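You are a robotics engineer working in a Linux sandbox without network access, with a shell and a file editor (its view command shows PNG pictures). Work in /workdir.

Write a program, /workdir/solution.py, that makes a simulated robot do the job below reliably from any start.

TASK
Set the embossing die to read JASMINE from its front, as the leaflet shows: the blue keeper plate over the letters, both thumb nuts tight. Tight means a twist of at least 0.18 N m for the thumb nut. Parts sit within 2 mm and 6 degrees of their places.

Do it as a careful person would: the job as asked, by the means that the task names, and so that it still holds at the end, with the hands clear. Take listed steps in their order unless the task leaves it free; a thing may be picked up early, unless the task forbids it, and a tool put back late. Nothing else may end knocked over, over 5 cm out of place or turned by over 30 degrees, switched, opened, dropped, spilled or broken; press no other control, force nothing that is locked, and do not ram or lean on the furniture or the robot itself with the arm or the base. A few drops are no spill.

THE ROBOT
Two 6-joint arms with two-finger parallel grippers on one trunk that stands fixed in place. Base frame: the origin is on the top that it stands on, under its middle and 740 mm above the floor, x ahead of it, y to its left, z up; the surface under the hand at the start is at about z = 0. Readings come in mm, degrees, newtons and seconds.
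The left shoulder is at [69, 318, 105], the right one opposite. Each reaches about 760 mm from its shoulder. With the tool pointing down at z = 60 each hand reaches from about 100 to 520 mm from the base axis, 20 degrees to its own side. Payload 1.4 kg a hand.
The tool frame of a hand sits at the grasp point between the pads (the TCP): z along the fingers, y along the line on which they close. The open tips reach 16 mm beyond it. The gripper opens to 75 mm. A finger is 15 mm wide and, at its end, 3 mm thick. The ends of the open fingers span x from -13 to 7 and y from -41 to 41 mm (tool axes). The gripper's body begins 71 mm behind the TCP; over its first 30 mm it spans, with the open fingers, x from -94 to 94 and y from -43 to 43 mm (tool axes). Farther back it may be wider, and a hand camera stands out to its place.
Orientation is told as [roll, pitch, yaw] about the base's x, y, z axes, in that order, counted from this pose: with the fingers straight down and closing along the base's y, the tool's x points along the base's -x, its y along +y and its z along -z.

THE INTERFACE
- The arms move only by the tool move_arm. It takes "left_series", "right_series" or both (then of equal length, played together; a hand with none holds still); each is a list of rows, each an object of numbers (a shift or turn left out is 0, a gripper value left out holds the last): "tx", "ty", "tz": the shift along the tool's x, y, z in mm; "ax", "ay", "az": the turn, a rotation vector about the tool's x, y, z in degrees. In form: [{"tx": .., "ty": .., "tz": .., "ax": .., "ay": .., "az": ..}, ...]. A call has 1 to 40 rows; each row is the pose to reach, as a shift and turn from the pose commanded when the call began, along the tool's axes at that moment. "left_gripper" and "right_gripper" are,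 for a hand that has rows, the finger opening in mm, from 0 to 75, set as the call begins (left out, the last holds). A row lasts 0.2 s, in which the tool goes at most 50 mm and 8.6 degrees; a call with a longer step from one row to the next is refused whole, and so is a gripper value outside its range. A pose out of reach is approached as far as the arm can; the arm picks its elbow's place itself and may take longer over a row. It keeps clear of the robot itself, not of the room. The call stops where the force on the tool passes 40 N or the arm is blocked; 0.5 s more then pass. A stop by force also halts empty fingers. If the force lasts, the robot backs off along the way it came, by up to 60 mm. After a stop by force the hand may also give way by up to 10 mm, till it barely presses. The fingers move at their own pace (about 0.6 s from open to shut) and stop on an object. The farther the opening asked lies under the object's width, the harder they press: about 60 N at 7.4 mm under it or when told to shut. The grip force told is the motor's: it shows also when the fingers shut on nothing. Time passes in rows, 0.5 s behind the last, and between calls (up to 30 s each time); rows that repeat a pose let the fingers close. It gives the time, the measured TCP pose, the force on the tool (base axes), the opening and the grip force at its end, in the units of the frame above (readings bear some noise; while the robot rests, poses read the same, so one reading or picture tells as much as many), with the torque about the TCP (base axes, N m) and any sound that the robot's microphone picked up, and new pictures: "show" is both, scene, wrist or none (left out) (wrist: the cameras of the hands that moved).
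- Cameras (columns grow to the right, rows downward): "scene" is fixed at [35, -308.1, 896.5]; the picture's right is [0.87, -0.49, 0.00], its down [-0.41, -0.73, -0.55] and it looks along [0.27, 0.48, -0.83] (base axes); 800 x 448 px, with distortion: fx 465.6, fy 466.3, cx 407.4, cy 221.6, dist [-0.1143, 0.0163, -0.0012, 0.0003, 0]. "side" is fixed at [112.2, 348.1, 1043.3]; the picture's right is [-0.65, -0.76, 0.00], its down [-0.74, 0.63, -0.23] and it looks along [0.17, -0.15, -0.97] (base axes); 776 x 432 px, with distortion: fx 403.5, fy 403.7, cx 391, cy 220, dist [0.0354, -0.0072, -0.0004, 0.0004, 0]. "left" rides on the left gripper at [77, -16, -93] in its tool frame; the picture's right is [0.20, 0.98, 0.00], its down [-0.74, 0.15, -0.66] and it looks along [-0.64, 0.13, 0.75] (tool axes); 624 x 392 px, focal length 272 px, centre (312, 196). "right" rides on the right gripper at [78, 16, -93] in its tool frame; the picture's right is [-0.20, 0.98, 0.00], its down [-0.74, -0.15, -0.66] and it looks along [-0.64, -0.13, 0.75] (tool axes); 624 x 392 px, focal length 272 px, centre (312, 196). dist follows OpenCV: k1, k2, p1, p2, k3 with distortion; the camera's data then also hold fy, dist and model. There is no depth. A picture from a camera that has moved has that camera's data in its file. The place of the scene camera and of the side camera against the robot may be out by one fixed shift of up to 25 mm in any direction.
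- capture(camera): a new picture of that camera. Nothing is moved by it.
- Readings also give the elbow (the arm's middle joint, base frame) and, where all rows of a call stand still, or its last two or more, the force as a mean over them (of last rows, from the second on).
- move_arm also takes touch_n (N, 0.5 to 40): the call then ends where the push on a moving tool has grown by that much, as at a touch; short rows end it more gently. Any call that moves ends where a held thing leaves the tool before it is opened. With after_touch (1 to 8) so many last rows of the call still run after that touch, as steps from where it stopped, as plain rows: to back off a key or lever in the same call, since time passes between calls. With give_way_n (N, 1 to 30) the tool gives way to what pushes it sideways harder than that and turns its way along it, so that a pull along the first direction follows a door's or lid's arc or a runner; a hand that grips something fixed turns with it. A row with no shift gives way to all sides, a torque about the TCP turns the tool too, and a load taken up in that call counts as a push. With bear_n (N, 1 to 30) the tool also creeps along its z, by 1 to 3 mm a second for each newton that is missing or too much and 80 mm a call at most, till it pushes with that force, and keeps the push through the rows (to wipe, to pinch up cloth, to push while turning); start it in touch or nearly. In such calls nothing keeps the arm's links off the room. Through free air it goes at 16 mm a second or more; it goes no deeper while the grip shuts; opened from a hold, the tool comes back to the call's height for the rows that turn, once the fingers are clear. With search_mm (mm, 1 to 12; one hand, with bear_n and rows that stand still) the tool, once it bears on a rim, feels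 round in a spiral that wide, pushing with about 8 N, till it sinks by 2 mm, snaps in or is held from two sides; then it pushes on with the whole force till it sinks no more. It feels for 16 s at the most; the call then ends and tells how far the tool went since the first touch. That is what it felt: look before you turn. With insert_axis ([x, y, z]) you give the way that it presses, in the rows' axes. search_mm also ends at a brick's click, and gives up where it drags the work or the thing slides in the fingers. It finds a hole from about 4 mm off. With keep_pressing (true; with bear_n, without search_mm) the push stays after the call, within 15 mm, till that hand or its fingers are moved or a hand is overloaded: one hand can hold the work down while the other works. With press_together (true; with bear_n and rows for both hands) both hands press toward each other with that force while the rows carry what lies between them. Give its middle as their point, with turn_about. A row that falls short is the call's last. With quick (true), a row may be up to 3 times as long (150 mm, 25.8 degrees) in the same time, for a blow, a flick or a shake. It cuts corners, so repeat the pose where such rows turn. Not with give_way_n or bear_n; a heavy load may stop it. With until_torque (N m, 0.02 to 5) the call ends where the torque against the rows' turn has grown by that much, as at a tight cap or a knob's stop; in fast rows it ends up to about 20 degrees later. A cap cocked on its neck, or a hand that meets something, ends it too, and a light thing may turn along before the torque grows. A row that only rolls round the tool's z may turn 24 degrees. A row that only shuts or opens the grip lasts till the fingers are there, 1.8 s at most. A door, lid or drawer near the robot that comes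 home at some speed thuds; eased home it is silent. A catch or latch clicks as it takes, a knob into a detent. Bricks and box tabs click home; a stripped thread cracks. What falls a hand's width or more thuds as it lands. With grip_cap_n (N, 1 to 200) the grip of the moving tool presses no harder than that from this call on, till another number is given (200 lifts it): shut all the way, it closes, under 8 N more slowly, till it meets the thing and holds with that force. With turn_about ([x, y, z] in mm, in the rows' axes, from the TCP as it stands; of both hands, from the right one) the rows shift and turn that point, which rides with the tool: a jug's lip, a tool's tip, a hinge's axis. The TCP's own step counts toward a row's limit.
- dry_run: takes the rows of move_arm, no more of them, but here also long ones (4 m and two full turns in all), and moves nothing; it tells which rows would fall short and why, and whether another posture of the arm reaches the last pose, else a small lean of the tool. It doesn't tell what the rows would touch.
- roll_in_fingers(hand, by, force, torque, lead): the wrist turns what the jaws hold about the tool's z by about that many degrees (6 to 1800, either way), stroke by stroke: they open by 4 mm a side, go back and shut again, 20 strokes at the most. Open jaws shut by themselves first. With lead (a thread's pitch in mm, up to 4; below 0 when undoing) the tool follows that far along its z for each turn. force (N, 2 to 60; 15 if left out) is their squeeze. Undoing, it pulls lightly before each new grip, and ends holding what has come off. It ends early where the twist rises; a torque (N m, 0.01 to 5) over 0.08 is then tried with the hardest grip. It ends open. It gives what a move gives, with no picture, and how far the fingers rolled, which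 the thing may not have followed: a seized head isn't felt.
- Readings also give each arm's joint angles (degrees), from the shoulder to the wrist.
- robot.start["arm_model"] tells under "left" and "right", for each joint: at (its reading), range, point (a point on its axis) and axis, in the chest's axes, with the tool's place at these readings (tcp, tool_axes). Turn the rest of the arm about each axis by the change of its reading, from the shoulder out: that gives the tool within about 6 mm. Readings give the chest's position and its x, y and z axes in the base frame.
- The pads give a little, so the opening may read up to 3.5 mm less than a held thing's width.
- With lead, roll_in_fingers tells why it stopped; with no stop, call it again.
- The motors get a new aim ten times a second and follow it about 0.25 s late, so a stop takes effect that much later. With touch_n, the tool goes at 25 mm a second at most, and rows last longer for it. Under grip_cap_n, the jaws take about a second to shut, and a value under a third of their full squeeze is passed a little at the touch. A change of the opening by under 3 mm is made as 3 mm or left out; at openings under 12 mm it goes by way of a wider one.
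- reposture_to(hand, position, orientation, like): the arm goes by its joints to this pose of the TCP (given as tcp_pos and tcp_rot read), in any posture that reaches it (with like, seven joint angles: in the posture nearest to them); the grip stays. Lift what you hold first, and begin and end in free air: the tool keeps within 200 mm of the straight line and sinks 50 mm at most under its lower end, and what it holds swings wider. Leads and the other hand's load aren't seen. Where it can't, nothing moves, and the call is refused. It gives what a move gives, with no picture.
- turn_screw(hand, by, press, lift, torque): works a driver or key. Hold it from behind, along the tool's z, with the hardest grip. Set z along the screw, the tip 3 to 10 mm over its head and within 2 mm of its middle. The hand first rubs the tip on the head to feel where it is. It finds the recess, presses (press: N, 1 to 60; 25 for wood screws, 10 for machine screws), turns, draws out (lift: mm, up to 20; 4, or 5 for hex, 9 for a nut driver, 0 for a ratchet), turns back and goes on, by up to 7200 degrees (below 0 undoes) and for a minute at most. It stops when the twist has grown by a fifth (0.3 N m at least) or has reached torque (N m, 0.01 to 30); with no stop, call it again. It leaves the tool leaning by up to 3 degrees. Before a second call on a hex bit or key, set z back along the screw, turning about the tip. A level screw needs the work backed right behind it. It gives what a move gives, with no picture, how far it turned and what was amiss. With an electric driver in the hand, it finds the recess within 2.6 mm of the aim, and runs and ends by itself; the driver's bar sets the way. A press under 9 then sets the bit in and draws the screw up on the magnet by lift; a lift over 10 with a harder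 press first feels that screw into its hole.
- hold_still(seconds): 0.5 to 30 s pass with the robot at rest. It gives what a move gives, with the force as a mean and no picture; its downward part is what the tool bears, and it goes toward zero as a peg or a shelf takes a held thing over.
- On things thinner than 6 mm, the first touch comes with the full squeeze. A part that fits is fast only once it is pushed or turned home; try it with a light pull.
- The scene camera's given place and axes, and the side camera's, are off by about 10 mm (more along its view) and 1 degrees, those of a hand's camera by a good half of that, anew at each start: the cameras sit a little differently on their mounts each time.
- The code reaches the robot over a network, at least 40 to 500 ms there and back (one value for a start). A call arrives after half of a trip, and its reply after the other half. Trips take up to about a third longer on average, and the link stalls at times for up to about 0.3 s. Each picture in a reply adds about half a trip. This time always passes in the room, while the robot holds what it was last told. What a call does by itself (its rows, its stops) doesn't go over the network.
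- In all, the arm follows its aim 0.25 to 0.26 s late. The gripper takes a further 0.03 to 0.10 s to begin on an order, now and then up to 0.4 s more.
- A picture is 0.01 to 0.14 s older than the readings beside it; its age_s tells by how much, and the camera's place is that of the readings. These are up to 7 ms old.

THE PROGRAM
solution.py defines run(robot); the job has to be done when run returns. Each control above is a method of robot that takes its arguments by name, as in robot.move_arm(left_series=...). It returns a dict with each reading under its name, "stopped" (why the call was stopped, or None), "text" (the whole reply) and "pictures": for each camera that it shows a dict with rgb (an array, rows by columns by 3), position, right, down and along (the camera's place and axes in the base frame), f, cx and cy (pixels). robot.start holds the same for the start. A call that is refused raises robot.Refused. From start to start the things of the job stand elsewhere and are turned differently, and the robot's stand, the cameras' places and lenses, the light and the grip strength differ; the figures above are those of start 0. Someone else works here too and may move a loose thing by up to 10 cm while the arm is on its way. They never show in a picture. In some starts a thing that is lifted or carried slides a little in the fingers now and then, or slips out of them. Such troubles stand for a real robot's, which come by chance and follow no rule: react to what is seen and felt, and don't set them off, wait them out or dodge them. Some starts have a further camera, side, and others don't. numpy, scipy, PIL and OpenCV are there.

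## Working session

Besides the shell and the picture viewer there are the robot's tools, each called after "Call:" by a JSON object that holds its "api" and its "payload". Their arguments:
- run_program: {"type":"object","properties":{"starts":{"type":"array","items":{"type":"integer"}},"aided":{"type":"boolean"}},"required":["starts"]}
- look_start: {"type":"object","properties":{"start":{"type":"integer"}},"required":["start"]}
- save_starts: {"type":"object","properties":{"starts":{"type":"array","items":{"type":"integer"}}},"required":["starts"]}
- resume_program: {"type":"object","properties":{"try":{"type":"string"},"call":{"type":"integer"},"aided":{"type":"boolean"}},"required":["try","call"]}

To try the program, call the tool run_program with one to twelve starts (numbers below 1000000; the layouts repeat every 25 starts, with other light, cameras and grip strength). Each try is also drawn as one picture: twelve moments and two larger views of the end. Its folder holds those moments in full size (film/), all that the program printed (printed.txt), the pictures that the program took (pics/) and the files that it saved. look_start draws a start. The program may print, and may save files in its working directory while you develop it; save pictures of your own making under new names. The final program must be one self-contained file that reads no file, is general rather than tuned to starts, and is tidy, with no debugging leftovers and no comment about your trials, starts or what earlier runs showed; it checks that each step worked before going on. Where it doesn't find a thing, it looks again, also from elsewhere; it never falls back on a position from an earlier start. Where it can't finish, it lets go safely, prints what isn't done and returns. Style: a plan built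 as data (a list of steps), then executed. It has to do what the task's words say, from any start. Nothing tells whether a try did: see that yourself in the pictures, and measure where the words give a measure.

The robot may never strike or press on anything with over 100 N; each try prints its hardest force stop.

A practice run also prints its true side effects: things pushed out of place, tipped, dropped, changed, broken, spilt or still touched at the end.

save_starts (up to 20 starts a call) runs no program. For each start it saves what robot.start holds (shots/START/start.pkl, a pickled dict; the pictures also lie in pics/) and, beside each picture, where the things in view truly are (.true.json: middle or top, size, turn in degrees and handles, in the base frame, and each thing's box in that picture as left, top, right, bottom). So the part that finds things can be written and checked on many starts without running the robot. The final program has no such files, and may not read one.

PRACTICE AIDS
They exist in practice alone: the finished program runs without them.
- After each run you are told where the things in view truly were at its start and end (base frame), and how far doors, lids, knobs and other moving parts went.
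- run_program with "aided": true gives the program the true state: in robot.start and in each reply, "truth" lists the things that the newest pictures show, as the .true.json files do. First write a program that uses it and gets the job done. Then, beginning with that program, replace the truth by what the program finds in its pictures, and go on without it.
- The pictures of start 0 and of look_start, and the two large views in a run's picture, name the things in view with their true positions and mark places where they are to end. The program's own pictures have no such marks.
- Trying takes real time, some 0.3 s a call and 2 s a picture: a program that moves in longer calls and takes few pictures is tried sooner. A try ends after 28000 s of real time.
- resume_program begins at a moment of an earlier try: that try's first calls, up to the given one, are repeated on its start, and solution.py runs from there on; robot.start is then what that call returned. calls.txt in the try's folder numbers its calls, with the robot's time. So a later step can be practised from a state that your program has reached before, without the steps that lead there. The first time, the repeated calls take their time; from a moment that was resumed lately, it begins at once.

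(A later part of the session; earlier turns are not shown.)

```bash
cd /workdir; wc -l src/*.py; ls dev; ls
```

```text
   89 src/10_geo.py
   44 src/20_arm.py
  116 src/30_view.py
  132 src/32_edges.py
  131 src/34_shapes.py
   33 src/35_patterns.py
   53 src/36_fingers.py
  104 src/40_room.py
  298 src/50_hand.py
  102 src/60_grasp.py
  310 src/70_bench.py
  322 src/80_job.py
   84 src/90_plan.py
 1818 total
__pycache__
blk.pkl
c1.png
c2.png
crop.py
d0.py
d1.py
dbg.py
dies.pkl
dies2.pkl
dims.py
ed.py
f_left.png
f_right.png
fing.pkl
fing.py
fing2.py
h.py
harness.py
k0.py
kin.py
lay.py
layouts.pkl
lib.py
m.png
m2.png
mont.py
ov.py
ov0.png
ov1.png
ov2.png
t1.py
t10.py
t11.py
t12.py
t13.py
t14.py
t15.py
t16.py
t17.py
t18.py
t19.py
t2.py
t20.py
t3.out
t3.py
t4.py
t5.py
t5b.py
t6.py
t7.py
t8.py
t9.py
v0.py
x1.py
x10.py
x11.py
x12.py
x2.py
x3.py
x4.py
x5.py
x6.py
x7.py
x8.py
x9.py
dev
pics
runs
shots
solution.py
src
start0
```

```bash
cd /workdir; cat src/10_geo.py src/20_arm.py
```

```text
import itertools

import cv2
import numpy as np
from scipy.optimize import least_squares, linear_sum_assignment
from scipy.sparse.csgraph import dijkstra
from scipy.spatial.transform import Rotation

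# ---------------------------------------------------------------- poses (mm, degrees, 4 x 4 matrices, also in stacks)

UP = np.array([0.0, 0.0, 1.0])
TOOL_DOWN = np.diag([-1.0, 1.0, -1.0])


def rot(vector):
    vector = np.radians(np.asarray(vector, float))
    angle = np.linalg.norm(vector, axis=-1)[..., None, None] + 1e-12
    cross = np.zeros(vector.shape + (3,))
    cross[..., [2, 0, 1], [1, 2, 0]], cross[..., [1, 2, 0], [2, 0, 1]] = vector, -vector
    return np.eye(3) + np.sin(angle) / angle * cross + (1 - np.cos(angle)) / angle ** 2 * cross @ cross


def rot_vector(matrix):
    matrix = matrix[..., :3, :3]
    return np.degrees(Rotation.from_matrix(matrix.reshape(-1, 3, 3)).as_rotvec()).reshape(matrix.shape[:-1])


def pose(position=(0, 0, 0), axes=np.eye(3)):
    result = np.zeros(np.broadcast_shapes(np.shape(position)[:-1], np.shape(axes)[:-2]) + (4, 4))
    result[..., :3, :3], result[..., :3, 3], result[..., 3, 3] = axes, position, 1
    return result


def flat(x, y, z, yaw=0.0):
    """A level pose."""
    return pose(np.stack(np.broadcast_arrays(x, y, z), -1), rot(np.multiply.outer(yaw, UP)))


def inverse(p):
    return np.linalg.inv(p)


def apply(p, points):
    points = np.asarray(points, float)
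    return points @ np.swapaxes(p[..., :3, :3], -1, -2) + (p[..., None, :3, 3] if p.ndim > 2 and points.ndim > 1
                                                           else p[..., :3, 3])


def shifted(p, shift):
    """The pose moved along the base's axes."""
    return pose(p[..., :3, 3] + np.asarray(shift, float), p[..., :3, :3])


def nudge(step):
    """The small pose for six numbers: a shift and a rotation vector."""
    return pose(step[..., :3], rot(step[..., 3:6]))


def gap(a, b):
    """Shift and turn, along the base's axes, that lead from pose a to pose b."""
    turn = rot_vector(b[..., :3, :3] @ np.swapaxes(a[..., :3, :3], -1, -2))
    return np.concatenate([b[..., :3, 3] - a[..., :3, 3], turn], -1)


def moved(p, step):
    """The pose after a shift and a turn about its own origin, both along the base's axes."""
    return pose(p[..., :3, 3] + step[..., :3], rot(step[..., 3:6]) @ p[..., :3, :3])


def yaw_of(p):
    return np.degrees(np.arctan2(p[1, 0], p[0, 0]))


def lean_of(p):
    return np.degrees(np.arccos(np.clip(p[2, 2], -1, 1)))


def wrap(angle, period=360.0):
    return (angle + period / 2) % period - period / 2


def norm(vector):
    return float(np.linalg.norm(vector))


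def grid(xs, ys, z):
    return np.array([(x, y, z) for x in xs for y in ys], float)


# ---------------------------------------------------------------- the arms' geometry

SIDES = {"left": 1, "right": -1}
JOINT_LIMITS = np.array([[-148, 173], [-88, 118], [2, 175], [-88, 88], [2, 178], [-118, 118]], float)
JOINT_ZEROS = np.array([0, 0, 90, 0, 90, 0.0])
FLANGE = pose((131, 0, -44), np.array([[0, 0, 1], [0, 1, 0], [-1, 0, 0]]))


def joint_layout(side):
    """Where each joint sits on the link before it, and its axis."""
    s = SIDES[side]
    return (np.array([(60, 300 * s, 105), (20, 0, 0), (0, 0, 264), (245, 0, 60), (74, 0, 0), (35.3, 0, 0)]),
            np.array([(0, 0, -s), (0, 1, 0), (0, 1, 0), (0, 1, 0), (0, 0, s), (-s, 0, 0)], float))


def link_poses(side, joints):
    """The poses of the six links and of the tool."""
    places, axes = joint_layout(side)
    steps = pose(places, rot(axes * (joints - JOINT_ZEROS)[..., None]))
    links = list(itertools.accumulate(np.moveaxis(steps, -3, 0), np.matmul))
    return links + [links[-1] @ FLANGE]


def solve_joints(side, tool):
    """The joint angles, elbow up, for a pose of the tool; NaN where it is out of reach."""
    s, x, z = SIDES[side], tool[..., :3, 0], tool[..., :3, 2]
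    wrist = tool[..., :3, 3] - 166.3 * z - 44 * x - joint_layout(side)[0][0]
    swing = np.arctan2(wrist[..., 1], wrist[..., 0])
    outward = np.stack([np.cos(swing), np.sin(swing), 0 * swing], -1)
    yaw = np.arcsin(np.clip((z * np.cross(UP, outward)).sum(-1), -1, 1))
    pitch = np.arctan2(-z[..., 2], (z * outward).sum(-1))
    out = np.hypot(wrist[..., 0], wrist[..., 1]) - 20 - 74 * np.cos(pitch)
    up = wrist[..., 2] + 74 * np.sin(pitch)
    upper, fore = 264.0, np.hypot(245, 60)
    cosine = (out ** 2 + up ** 2 - upper ** 2 - fore ** 2) / (2 * upper * fore)
    bend = np.arccos(np.where(np.abs(cosine) <= 1, cosine, np.nan))
    shoulder = np.arctan2(out, up) - np.arctan2(fore * np.sin(bend), upper + fore * np.cos(bend))
    elbow = bend + np.arctan2(60, 245)
    back = np.sin(pitch)[..., None] * outward + np.cos(pitch)[..., None] * UP
    roll = np.arctan2((x * np.cross(back, z)).sum(-1), -(x * back).sum(-1))
    return np.degrees(np.stack([-s * swing, shoulder, elbow, pitch - shoulder - elbow + np.pi / 2,
                                np.pi / 2 + s * yaw, -s * roll], -1))
```

```bash
cd /workdir; cat src/30_view.py src/32_edges.py src/34_shapes.py src/35_patterns.py
```

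```text
# ---------------------------------------------------------------- pictures

def ramp(values, low, high):
    return np.clip((values - low) / (high - low), 0, 1).astype(np.float32)


class View:
    """A picture with its camera, and maps that tell how much each pixel looks like each material."""

    def __init__(self, picture, camera=None):
        self.rgb = np.asarray(picture["rgb"], np.float32)
        self.focal = np.array([picture["f"], picture.get("fy", picture["f"])], float)
        self.centre = np.array([picture["cx"], picture["cy"]], float) - 0.5
        self.dist = np.resize(np.r_[np.ravel(picture.get("dist", [])), np.zeros(5)], 5)
        told = pose(picture["position"], np.array([picture[k] for k in ("right", "down", "along")]).T)
        self.camera = told if camera is None else camera
        self.clear = np.ones(self.rgb.shape[:2], np.float32)
        self.soft = cv2.GaussianBlur(self.rgb, (0, 0), 0.7)
        self.maps = {}

    def pixels(self, points):
        """Pixels of points that are given in the camera's own axes."""
        depth = np.maximum(points[..., 2], 1e-3)
        x, y = points[..., 0] / depth, points[..., 1] / depth
        if self.dist.any():
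            k1, k2, p1, p2, k3 = self.dist
            r = np.minimum(x * x + y * y, 2.0)
            gain = 1 + r * (k1 + r * (k2 + r * k3))
            x, y = x * gain + 2 * p1 * x * y + p2 * (r + 2 * x * x), y * gain + p1 * (r + 2 * y * y) + 2 * p2 * x * y
        return np.clip(np.stack([x, y], -1) * self.focal + self.centre, -1e4, 1e4)

    def project(self, points):
        return self.pixels(apply(inverse(self.camera), points))

    def on_level(self, pixel, z):
        """Where the ray of a hand camera's pixel meets the level z."""
        ray = self.camera[:3, :3] @ np.r_[(np.asarray(pixel) - self.centre) / self.focal, 1.0]
        return self.camera[:3, 3] + ray * (z - self.camera[2, 3]) / min(ray[2], -1e-3)

    @staticmethod
    def sample(image, pixels):
        pixels = np.asarray(pixels, np.float32)
        table = pixels if pixels.ndim == 3 else pixels.reshape(1, -1, 2)
        values = cv2.remap(image, table, None, cv2.INTER_LINEAR)
        return values if pixels.ndim == 3 else values[0]

    def looks(self, material, points):
        return self.sample(self.map(material), self.project(points))

    def map(self, material):
        if not self.maps:
            self.sort_colours()
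        return self.clear if material == "clear" else self.maps[material]

    def sort_colours(self):
        """Colours count against that of the green top, which cancels the camera's cast."""
        log = cv2.GaussianBlur(np.log(self.soft + 10), (0, 0), 0.6)
        red, blue, light = log[..., 0] - log[..., 1], log[..., 2] - log[..., 1], log[..., 1]
        green = -(red + blue) / 2
        lit = (light > np.percentile(light, 35)) & (np.abs(red - blue) < 0.25) & (green < 0.2)
        top = lit & (green > np.percentile(green[lit], 90) - 0.035)
        red, blue, light = red - np.median(red[top]), blue - np.median(blue[top]), light - np.median(light[top])
        table = 1 - ramp(np.hypot(red, blue), 0.045, 0.11)
        plain = (1 - table) * (1 - ramp(np.hypot(red - 0.09, blue - 0.12), 0.14, 0.25))
        maps = {"table": table,
                "grey": plain * ramp(blue - red, -0.04, 0.0) * ramp(light, -1.25, -0.85),
                "paper": plain * ramp(red - blue, -0.03, 0.02) * ramp(light, -0.6, -0.25) - 0.35,
                "blue": ramp(blue - red, 0.35, 0.7),
                "brass": ramp(-blue, 0.3, 0.6) * (1 - ramp(red + 0.45 * blue, 0.1, 0.25)) * ramp(red, 0.0, 0.1),
                "red": ramp(red + np.minimum(blue, 0), 0.2, 0.45),
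                "dark": 1 - ramp(light, -1.15, -0.6),
                "ink": ramp(red - blue, 0.06, 0.2) * ramp(light, -1.0, -0.3),
                "light": light}
        self.maps = {name: (values * self.clear).astype(np.float32) for name, values in maps.items()}


def search(views, pattern, centre, span, step, yaws, count=1, apart=40.0):
    """The best places [(score, pose)] of a pattern on the level of a centre and within span of it.
    A pattern is a list of (material, weight, points at one height)."""
    reach = int(max(np.linalg.norm(points[:, :2], axis=1).max() for _, _, points in pattern) / step) + 2
    half = np.ceil(np.broadcast_to(span, 2) / step).astype(int)
    xs, ys = (centre[k] + step * np.arange(-half[k] - reach, half[k] + reach + 1) for k in (0, 1))
    cells = np.stack(np.meshgrid(xs, ys, centre[2:], indexing="ij"), -1)[:, :, 0]
    layers = [sum(view.looks(material, cells + points[0, 2] * UP) for view in views) for material, _, points in pattern]
    best = np.full(tuple(2 * half + 1), -np.inf)
    best_yaw = np.zeros_like(best)
    for yaw in yaws:
        score = 0
        for layer, (_, weight, points) in zip(layers, pattern):
            kernel = np.zeros((2 * reach + 1,) * 2, np.float32)
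            at = np.rint(points @ rot((0, 0, yaw)).T / step).astype(int) + reach
            np.add.at(kernel, (at[:, 0], at[:, 1]), weight / len(points))
            score = score + cv2.matchTemplate(layer, kernel, cv2.TM_CCORR)
        best_yaw[score > best] = yaw
        best = np.maximum(best, score)
    xs, ys = xs[reach:-reach], ys[reach:-reach]
    found = []
    for _ in range(count):
        i, j = np.unravel_index(np.argmax(best), best.shape)
        found.append((float(best[i, j]), flat(xs[i], ys[j], centre[2], best_yaw[i, j])))
        best[np.hypot(xs[:, None] - xs[i], ys[None] - ys[j]) < apart] = -np.inf
    return found


def patch(half_x, half_y, z, hole=(0, 0), step=3.0):
    """Points that fill a level rectangle, but for one in its middle."""
    points = grid(*(np.linspace(-h, h, int(2 * h / step) + 1) if h else [0] for h in (half_x, half_y)), z)
    return points[(np.abs(points[:, 0]) >= hole[0]) | (np.abs(points[:, 1]) >= hole[1])]


def ring(inner, outer, z):
    points = patch(outer, outer, z, step=1.5)
    radius = np.linalg.norm(points[:, :2], axis=1)
    return points[(radius >= inner) & (radius <= outer)]


# ---------------------------------------------------------------- fitting a shape's edges to a picture

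LIGHT, GREEN, BLUE, BRASS, ANY = range(5)
CUES = np.array([[0.3, 0.45, 0.25], [-0.6, 1.7, -1.1], [-1.0, 0.0, 1.0], [0.75, 0.15, -0.9], [0.3, 0.45, 0.25]])


def edge(a, b, side, cue=LIGHT, step=2.5, weight=1.0):
    """Samples of a straight edge: point, tangent, the way in which the cue rises, cue and weight."""
    a, b = np.array(a, float), np.array(b, float)
    length = norm(b - a)
    count = max(1, int((length - 1.5) / step))
    samples = np.tile([*(a + b) / 2, *(b - a) / length, *side, cue, weight], (count, 1))
    samples[:, :3] += (np.arange(count) - (count - 1) / 2)[:, None] * step * samples[:, 3:6]
    return samples


def rectangle(x0, x1, y0, y1, z, outward, cue=LIGHT, step=2.5, weight=1.0):
    """The four edges of a level rectangle; the cue rises outward (1) or inward (-1)."""
    corners = [(x0, y0, z), (x1, y0, z), (x1, y1, z), (x0, y1, z)]
    sides = outward * np.array([(0, -1, 0), (1, 0, 0), (0, 1, 0), (-1, 0, 0)])
    return np.vstack([edge(corners[k], corners[(k + 1) % 4], sides[k], cue, step, weight) for k in range(4)])


def circle(x, radius, z, outward, cue, count=24, weight=1.0):
    angles = np.arange(count) * 2 * np.pi / count
    return np.array([[x + radius * c, radius * s, z, -s, c, 0, outward * c, outward * s, 0, cue, weight]
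                     for c, s in zip(np.cos(angles), np.sin(angles))])


def flanks(x, radius, z0, z1, eye, outward, cue, step=2.0, weight=1.0):
    """The two outlines of an upright cylinder, seen from eye."""
    toward = np.arctan2(eye[1], eye[0] - x)
    spread = np.arccos(min(1.0, radius / max(np.hypot(eye[1], eye[0] - x), 1e-6)))
    ways = [np.array([np.cos(toward + s * spread), np.sin(toward + s * spread), 0]) for s in (-1, 1)]
    return np.vstack([edge(radius * w + (x, 0, z0), radius * w + (x, 0, z1), outward * w, cue, step, weight)
                      for w in ways])


def behind_boxes(points, eye, boxes, margin=-0.05):
    """Which points are hidden from the eye by boxes (x0, x1, y0, y1, z0, z1)."""
    boxes = np.asarray(boxes, float).reshape(-1, 3, 2)
    rays = eye - points
    rays = np.where(np.abs(rays) < 1e-9, 1e-9, rays)[:, None]
    a, b = (boxes[:, :, 0] - margin - points[:, None]) / rays, (boxes[:, :, 1] + margin - points[:, None]) / rays
    enter, leave = np.minimum(a, b).max(-1), np.maximum(a, b).min(-1)
    return ((enter < leave) & (leave > 0) & (enter < 1)).any(1)


def seek_edges(view, samples, reach):
    """For edge samples in the camera's axes: their normals in the picture, how far along them
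    the edge truly lies, and how plain it is."""
    at = view.pixels(samples[:, :3])
    along = view.pixels(samples[:, :3] + 0.1 * samples[:, 3:6]) - at
    along /= np.linalg.norm(along, axis=1, keepdims=True) + 1e-12
    normals = along[:, ::-1] * (1, -1)
    rising = ((view.pixels(samples[:, :3] + 0.1 * samples[:, 6:9]) - at) * normals).sum(1)
    normals *= np.where(rising < 0, -1, 1)[:, None]
    offsets = np.arange(-int(2 * reach) - 2, int(2 * reach) + 3) / 2
    lines = at[:, None] + offsets[None, :, None] * normals[:, None]
    colours = sum(view.sample(view.soft, lines + shift * along[:, None]) for shift in (-1.5, -0.5, 0.5, 1.5)) / 4
    cues = samples[:, 9].astype(int)
    profiles = (colours * CUES[cues][:, None]).sum(-1)
    slopes = (profiles[:, 2:] - profiles[:, :-2]) / (colours.mean((1, 2))[:, None] + 25)
    slopes[cues == ANY] = np.abs(slopes[cues == ANY])
    offsets = offsets[2:-2]
    before, middle, after = slopes[:, :-2], slopes[:, 1:-1], slopes[:, 2:]
    peaks = np.where((middle >= before) & (middle > after), np.maximum(middle, 0), 0)
    pick = np.argmax(np.sqrt(peaks) * np.exp(-0.5 * (offsets / reach) ** 2), 1)
    rows = np.arange(len(pick))
    a, b, c = before[rows, pick], middle[rows, pick], after[rows, pick]
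    distance = offsets[pick] + 0.25 * np.clip((a - c) / np.minimum(a - 2 * b + c, -1e-9), -1, 1)
    return at, normals, distance, peaks[rows, pick]


def placed(samples, p):
    result = samples.copy()
    result[:, :3] = apply(p, samples[:, :3])
    result[:, 3:6], result[:, 6:9] = samples[:, 3:6] @ p[:3, :3].T, samples[:, 6:9] @ p[:3, :3].T
    return result


class Fit:
    """A fitted pose with its information matrix (shift and turn about its origin, base axes),
    the share of edge samples that agree, and their number."""

    def __init__(self, where, information, share, count):
        self.pose, self.information, self.share, self.count = where, information, share, count

    def merit(self):
        return self.count * (2 - 1 / max(self.share, 0.05)) if self.count else -np.inf


def fit(views, shape, guess, spread, reaches=(7, 5, 3.5, 2.5, 2), hidden=None, noise=0.5):
    """Move a shape from its guessed pose onto its edges in the views. shape(eye, view) gives the edge samples
    seen from eye, spread tells how far off the guess may be, hidden(points, eye) what other things hide."""
    prior = np.diag(1 / np.asarray(spread, float) ** 2) if np.ndim(spread) == 1 else spread
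    where, information, agree = guess, np.zeros((6, 6)), np.zeros(0)
    for reach in reaches:
        found = []
        for view in views:
            eye = view.camera[:3, 3]
            samples = shape(apply(inverse(where), eye), view)
            points = apply(where, samples[:, :3])
            keep = view.looks("clear", points) > 0.99
            if hidden is not None:
                keep &= ~hidden(points, eye)
            if keep.sum() > 3:
                samples = samples[keep]
                at, normals, distance, plain = seek_edges(view, placed(samples, inverse(view.camera) @ where), reach)
                weights = samples[:, 10] * ramp(plain, 0.012, 0.06)
                found.append((view, samples[:, :3], at + normals * distance[:, None], normals, weights))
        if not found:
            break
        normals, weights = np.vstack([f[3] for f in found]), np.concatenate([f[4] for f in found])
        for _ in range(4):
            misses, slopes = [], []
            for view, points, targets, across, _ in found:
                points = apply(where, points)
                at = view.project(points)
                misses.append(((targets - at) * across).sum(1))
                slope = np.stack([((view.project(points + 0.01 * axis) - at) * across).sum(1) * 100
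                                  for axis in np.eye(3)], 1)
                slopes.append(np.c_[slope, np.radians(np.cross(points - where[:3, 3], slope))])
            misses, slopes = np.concatenate(misses), np.vstack(slopes)
            trust = weights / (1 + (misses / (0.1 + 0.22 * reach)) ** 2) ** 1.5 / noise ** 2
            information = slopes.T @ (slopes * trust[:, None])
            step = np.linalg.solve(information + prior, slopes.T @ (trust * misses) + prior @ gap(where, guess))
            where = moved(where, step)
        agree = (np.abs(misses) < 0.8) & (weights > 0.1)
    return Fit(where, information, float(agree.mean()) if len(agree) else 0.0, int(agree.sum()))


# ---------------------------------------------------------------- the shapes of the parts and of the fingers

# The die: origin in the middle of its top, x from the first pocket to the last, its front at -y.
DIE_TOP, DIE_HALF = 24.0, (126.0, 32.0)
POCKETS, POCKET_HALF, POCKET_DEPTH = [20.0 * k for k in range(-3, 4)], (8.88, 12.88), 10.0
STUDS, STUD_RADIUS, STUD_HEIGHT = (-106.0, 106.0), 3.85, 26.0


def die_boxes():
    (length, width), (a, b) = DIE_HALF, POCKET_HALF
    walls = [-length] + [x + s * a for x in POCKETS for s in (-1, 1)] + [length]
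    return ([(-length, length, -width, width, -DIE_TOP, -POCKET_DEPTH)]
            + [(-length, length, y0, y1, -POCKET_DEPTH - 1, 0) for y0, y1 in ((-width, -b), (b, width))]
            + [(x0, x1, -b - 1, b + 1, -POCKET_DEPTH - 1, 0) for x0, x1 in zip(walls[::2], walls[1::2])])


def die_shape(eye, view):
    (length, width), (a, b) = DIE_HALF, POCKET_HALF
    parts = []
    for k, side in enumerate([(0, -1, 0), (1, 0, 0), (0, 1, 0), (-1, 0, 0)]):
        corners = [(-length, -width), (length, -width), (length, width), (-length, width)]
        (x0, y0), (x1, y1) = corners[k], corners[(k + 1) % 4]
        facing = np.dot(side, eye - (x0, y0, 0)) > 0
        parts.append(edge((x0, y0, 0), (x1, y1, 0), side, ANY if facing else GREEN, 3.0))
        if facing and side[0] == 0:
            parts.append(edge((x0, y0, 0.7 - DIE_TOP), (x1, y1, 0.7 - DIE_TOP), side, ANY, 4.0, 0.5))
    for x in POCKETS:
        parts += [rectangle(x - a, x + a, -b, b, 0, 1), rectangle(x - a, x + a, -b, b, -POCKET_DEPTH, -1, weight=0.5)]
    samples = np.vstack(parts)
    posts = [(x - 5, x + 5, -5, 5, 0, STUD_HEIGHT + 1) for x in STUDS]
    samples = samples[~behind_boxes(samples[:, :3], eye, die_boxes() + posts)]
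    return np.vstack([samples] + [flanks(x, STUD_RADIUS, 4, STUD_HEIGHT - 1, eye, 1, ANY) for x in STUDS])


# A letter block: origin in the middle of its sole, x to the letter's right, y to its top.
BLOCK_BOXES = [(-8, 8, -12, 12, 0, 8.3), (-8, 8, -9, 9, 7, 26)]
BLOCK_SECTION = [(-12, 0), (12, 0), (12, 8.3), (9, 8.3), (9, 26), (-9, 26), (-9, 8.3), (-12, 8.3)]
LETTER_TOP, STROKE = 28.85, 1.3
STROKES = {
    "J": [[(-0.8, 6.2), (4.3, 6.2), (4.3, -2.5), (3, -5.2), (0, -6.2), (-3, -5.2), (-4.5, -2.5)]],
    "A": [[(-5.2, -6.2), (0, 6.2), (5.2, -6.2)], [(-3.4, -2), (3.4, -2)]],
    "S": [[(4.3, 4), (2.5, 5.8), (0, 6.2), (-3, 5.5), (-4.4, 3.3), (-3, 1), (3, -1), (4.4, -3.3), (3, -5.5),
           (0, -6.2), (-2.5, -5.8), (-4.3, -4)]],
    "M": [[(-5.2, -6.2), (-5.2, 6.2), (0, -2), (5.2, 6.2), (5.2, -6.2)]],
    "I": [[(-2.6, 6.2), (2.6, 6.2)], [(0, 6.2), (0, -6.2)], [(-2.6, -6.2), (2.6, -6.2)]],
    "N": [[(-4.6, -6.2), (-4.6, 6.2), (4.6, -6.2), (4.6, 6.2)]],
    "E": [[(4.3, 6.2), (-4.5, 6.2), (-4.5, -6.2), (4.3, -6.2)], [(-4.5, 0), (3, 0)]],
    "T": [[(-5, 6.2), (5, 6.2)], [(0, 6.2), (0, -6.2)]],
    "O": [[(5.2 * np.cos(a), 6.2 * np.sin(a)) for a in np.linspace(0, 2 * np.pi, 13)]],
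    "L": [[(-4, 6.2), (-4, -6.2), (4.3, -6.2)]],
}


def stroke_ends(letter):
    return np.array([(a, b) for line in STROKES[letter] for a, b in zip(line, line[1:])], float)


def stroke_distance(letter, points):
    ends = stroke_ends(letter)
    way, to = ends[:, 1] - ends[:, 0], points[:, None, :2] - ends[:, 0]
    along = np.clip((to * way).sum(-1) / (way * way).sum(-1), 0, 1)
    return np.linalg.norm(to - along[..., None] * way, axis=-1).min(1)


def letter_edges(letter, eye):
    """The outline of a raised letter, on the sides that face away from the eye."""
    parts = []
    for a, b in stroke_ends(letter):
        across = np.r_[(b - a)[::-1] * (1, -1), 0] / norm(b - a)
        for side in (across, -across):
            weight = 0.7 if side @ eye < 0.25 * eye[2] else 0.15
            parts.append(edge((*a, LETTER_TOP) + STROKE * side, (*b, LETTER_TOP) + STROKE * side, -side,
                              step=1.8, weight=weight))
    samples = np.vstack(parts)
    return samples[stroke_distance(letter, samples) > STROKE - 0.1]


def block_shape(letter=None, outline=LIGHT):
    corners = list(zip(BLOCK_SECTION, BLOCK_SECTION[1:] + BLOCK_SECTION[:1]))
    normals = [np.array([0, z1 - z0, y0 - y1]) / np.hypot(z1 - z0, y1 - y0) for (y0, z0), (y1, z1) in corners]

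    def shape(eye, view):
        parts = []
        for k, ((y0, z0), (y1, z1)) in enumerate(corners):
            seen, seen_before = (normals[n] @ (eye - (0, y0, z0)) > 0 for n in (k, k - 1))
            if seen and seen_before:
                parts.append(edge((-8, y0, z0), (8, y0, z0), normals[k] - normals[k - 1], ANY, 2, 0.4))
            elif seen != seen_before and k not in (3, 6):
                parts.append(edge((-8, y0, z0), (8, y0, z0), normals[k - 1 if seen else k], outline, 2))
            for x in (-8, 8):
                end_seen = x * eye[0] > 64
                if seen != end_seen:
                    parts.append(edge((x, y0, z0), (x, y1, z1), normals[k] if end_seen else (x / 8, 0, 0), outline, 2))
                elif seen:
                    parts.append(edge((x, y0, z0), (x, y1, z1), normals[k] - (x / 8, 0, 0), ANY, 2, 0.3))
        samples = np.vstack(parts)
        samples = samples[~behind_boxes(samples[:, :3], eye, BLOCK_BOXES + [(-4.5, 4.5, -6, 6, 26.5, LETTER_TOP)])]
        return np.vstack([samples, letter_edges(letter, eye)]) if letter and eye[2] > 40 else samples
    return shape


# The keeper plate and the thumb nut: origin in the middle of the underside.
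PLATE_HALF, PLATE_TOP, WINDOW_HALF, PLATE_HOLE = (124.0, 24.0), 8.0, (69.9, 10.3), 4.3
PLATE_BOXES = [(-124, 124, -24, -10.3, 0, 8), (-124, 124, 10.3, 24, 0, 8),
               (-124, -69.9, -11, 11, 0, 8), (69.9, 124, -11, 11, 0, 8)]
NUT_RADIUS, NUT_HUB, NUT_TOP, NUT_HOLE = 14.2, 6.3, 18.0, 4.0


def plate_shape(eye, view):
    parts = []
    for (a, b), outward in ((PLATE_HALF, 1), (WINDOW_HALF, -1)):
        corners = [(-a, -b), (a, -b), (a, b), (-a, b), (-a, -b)]
        for p, q, side in zip(corners, corners[1:], outward * np.array([(0, -1, 0), (1, 0, 0), (0, 1, 0), (-1, 0, 0)])):
            facing = side @ (eye - (*p, 0)) > 0
            z = 0.3 if facing else PLATE_TOP
            parts.append(edge((*p, z), (*q, z), -side, BLUE, 3))
            if facing:
                parts.append(edge((*p, PLATE_TOP), (*q, PLATE_TOP), -side, ANY, 3, 0.3))
    samples = np.vstack(parts)
    samples = samples[~behind_boxes(samples[:, :3], eye, PLATE_BOXES)]
    return np.vstack([samples] + [circle(x, PLATE_HOLE, PLATE_TOP, 1, ANY, 16) for x in STUDS])


def nut_shape(eye, view):
    top, under = (circle(0, NUT_RADIUS, z, -1, BRASS, 36) for z in (NUT_TOP, NUT_HUB))
    near = ((eye - top[:, :3]) * top[:, 6:9]).sum(1) < 0
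    top[near, 9:] = ANY, 0.4
    return np.vstack([top, under[near], circle(0, NUT_HOLE, NUT_TOP, 1, ANY, 16),
                      flanks(0, NUT_RADIUS, NUT_HUB, NUT_TOP, eye, -1, BRASS)])


# ---------------------------------------------------------------- how the things look from afar

def leaflet_line(z, x0, x1):
    """Points across the leaning leaflet at one height, on both sides of its middle."""
    xs = np.arange(x0, x1, 6.0)
    return grid(np.r_[-xs, xs], [(z - 133) * 0.49], z)


def letter_pattern(letter):
    points = patch(7, 8, LETTER_TOP, step=0.7)
    distance = stroke_distance(letter, points)
    return [("ink", 1, points[distance < 1]), ("ink", -1, points[distance > 2])]


PATTERNS = {
    "die": [("grey", 0.6, patch(122, 29, -2)), ("grey", 0.1, patch(138, 10, -19, hole=(128, 99))),
            ("table", 0.35, patch(120, 56, -14, hole=(999, 40))), ("table", 0.15, patch(168, 40, -14, hole=(150, 99))),
            ("table", -0.5, patch(122, 29, -2)), ("grey", -0.2, patch(120, 50, -14, hole=(999, 38)))],
    "tray": [("grey", 0.45, patch(136, 64, 10)), ("table", -0.5, patch(136, 64, 10)),
             ("table", 0.55, patch(160, 87, 7, hole=(146, 73))), ("dark", 0.2, patch(105, 40, 20))],
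    "plate": [("blue", 0.8, patch(122, 22, 8, hole=(74, 12))), ("blue", -0.3, patch(66, 4, 6)),
              ("blue", -0.6, patch(142, 44, 6, hole=(130, 31))), ("table", 0.2, patch(142, 48, -4, hole=(132, 36)))],
    "nut": [("brass", 0.7, ring(4, 12, 14)), ("brass", -0.7, ring(24, 32, 10)), ("table", 0.3, ring(24, 36, 10))],
    "block": [("dark", 0.8, patch(7, 8, 24, step=1.5)), ("ink", 1, patch(5, 6, LETTER_TOP, step=1.5)),
              ("dark", -0.6, ring(24, 30, 14)), ("ink", -1, ring(11, 16, LETTER_TOP))],
    "leaflet": [("paper", 0.2, leaflet_line(z, 0, 205)) for z in (8, 70, 135, 200, 259)]
               + [("paper", -0.1, leaflet_line(z, 218, 250)) for z in (40, 135, 230)]
               + [("paper", -0.25, leaflet_line(282, 0, 205)), ("table", 0.25, leaflet_line(-14, 0, 205))],
    **{letter: letter_pattern(letter) for letter in STROKES},
}
LEVELS = {"die": (DIE_TOP,), "tray": (0,), "plate": (14, 0), "nut": (0,), "block": (2,), "leaflet": (0,)}
```

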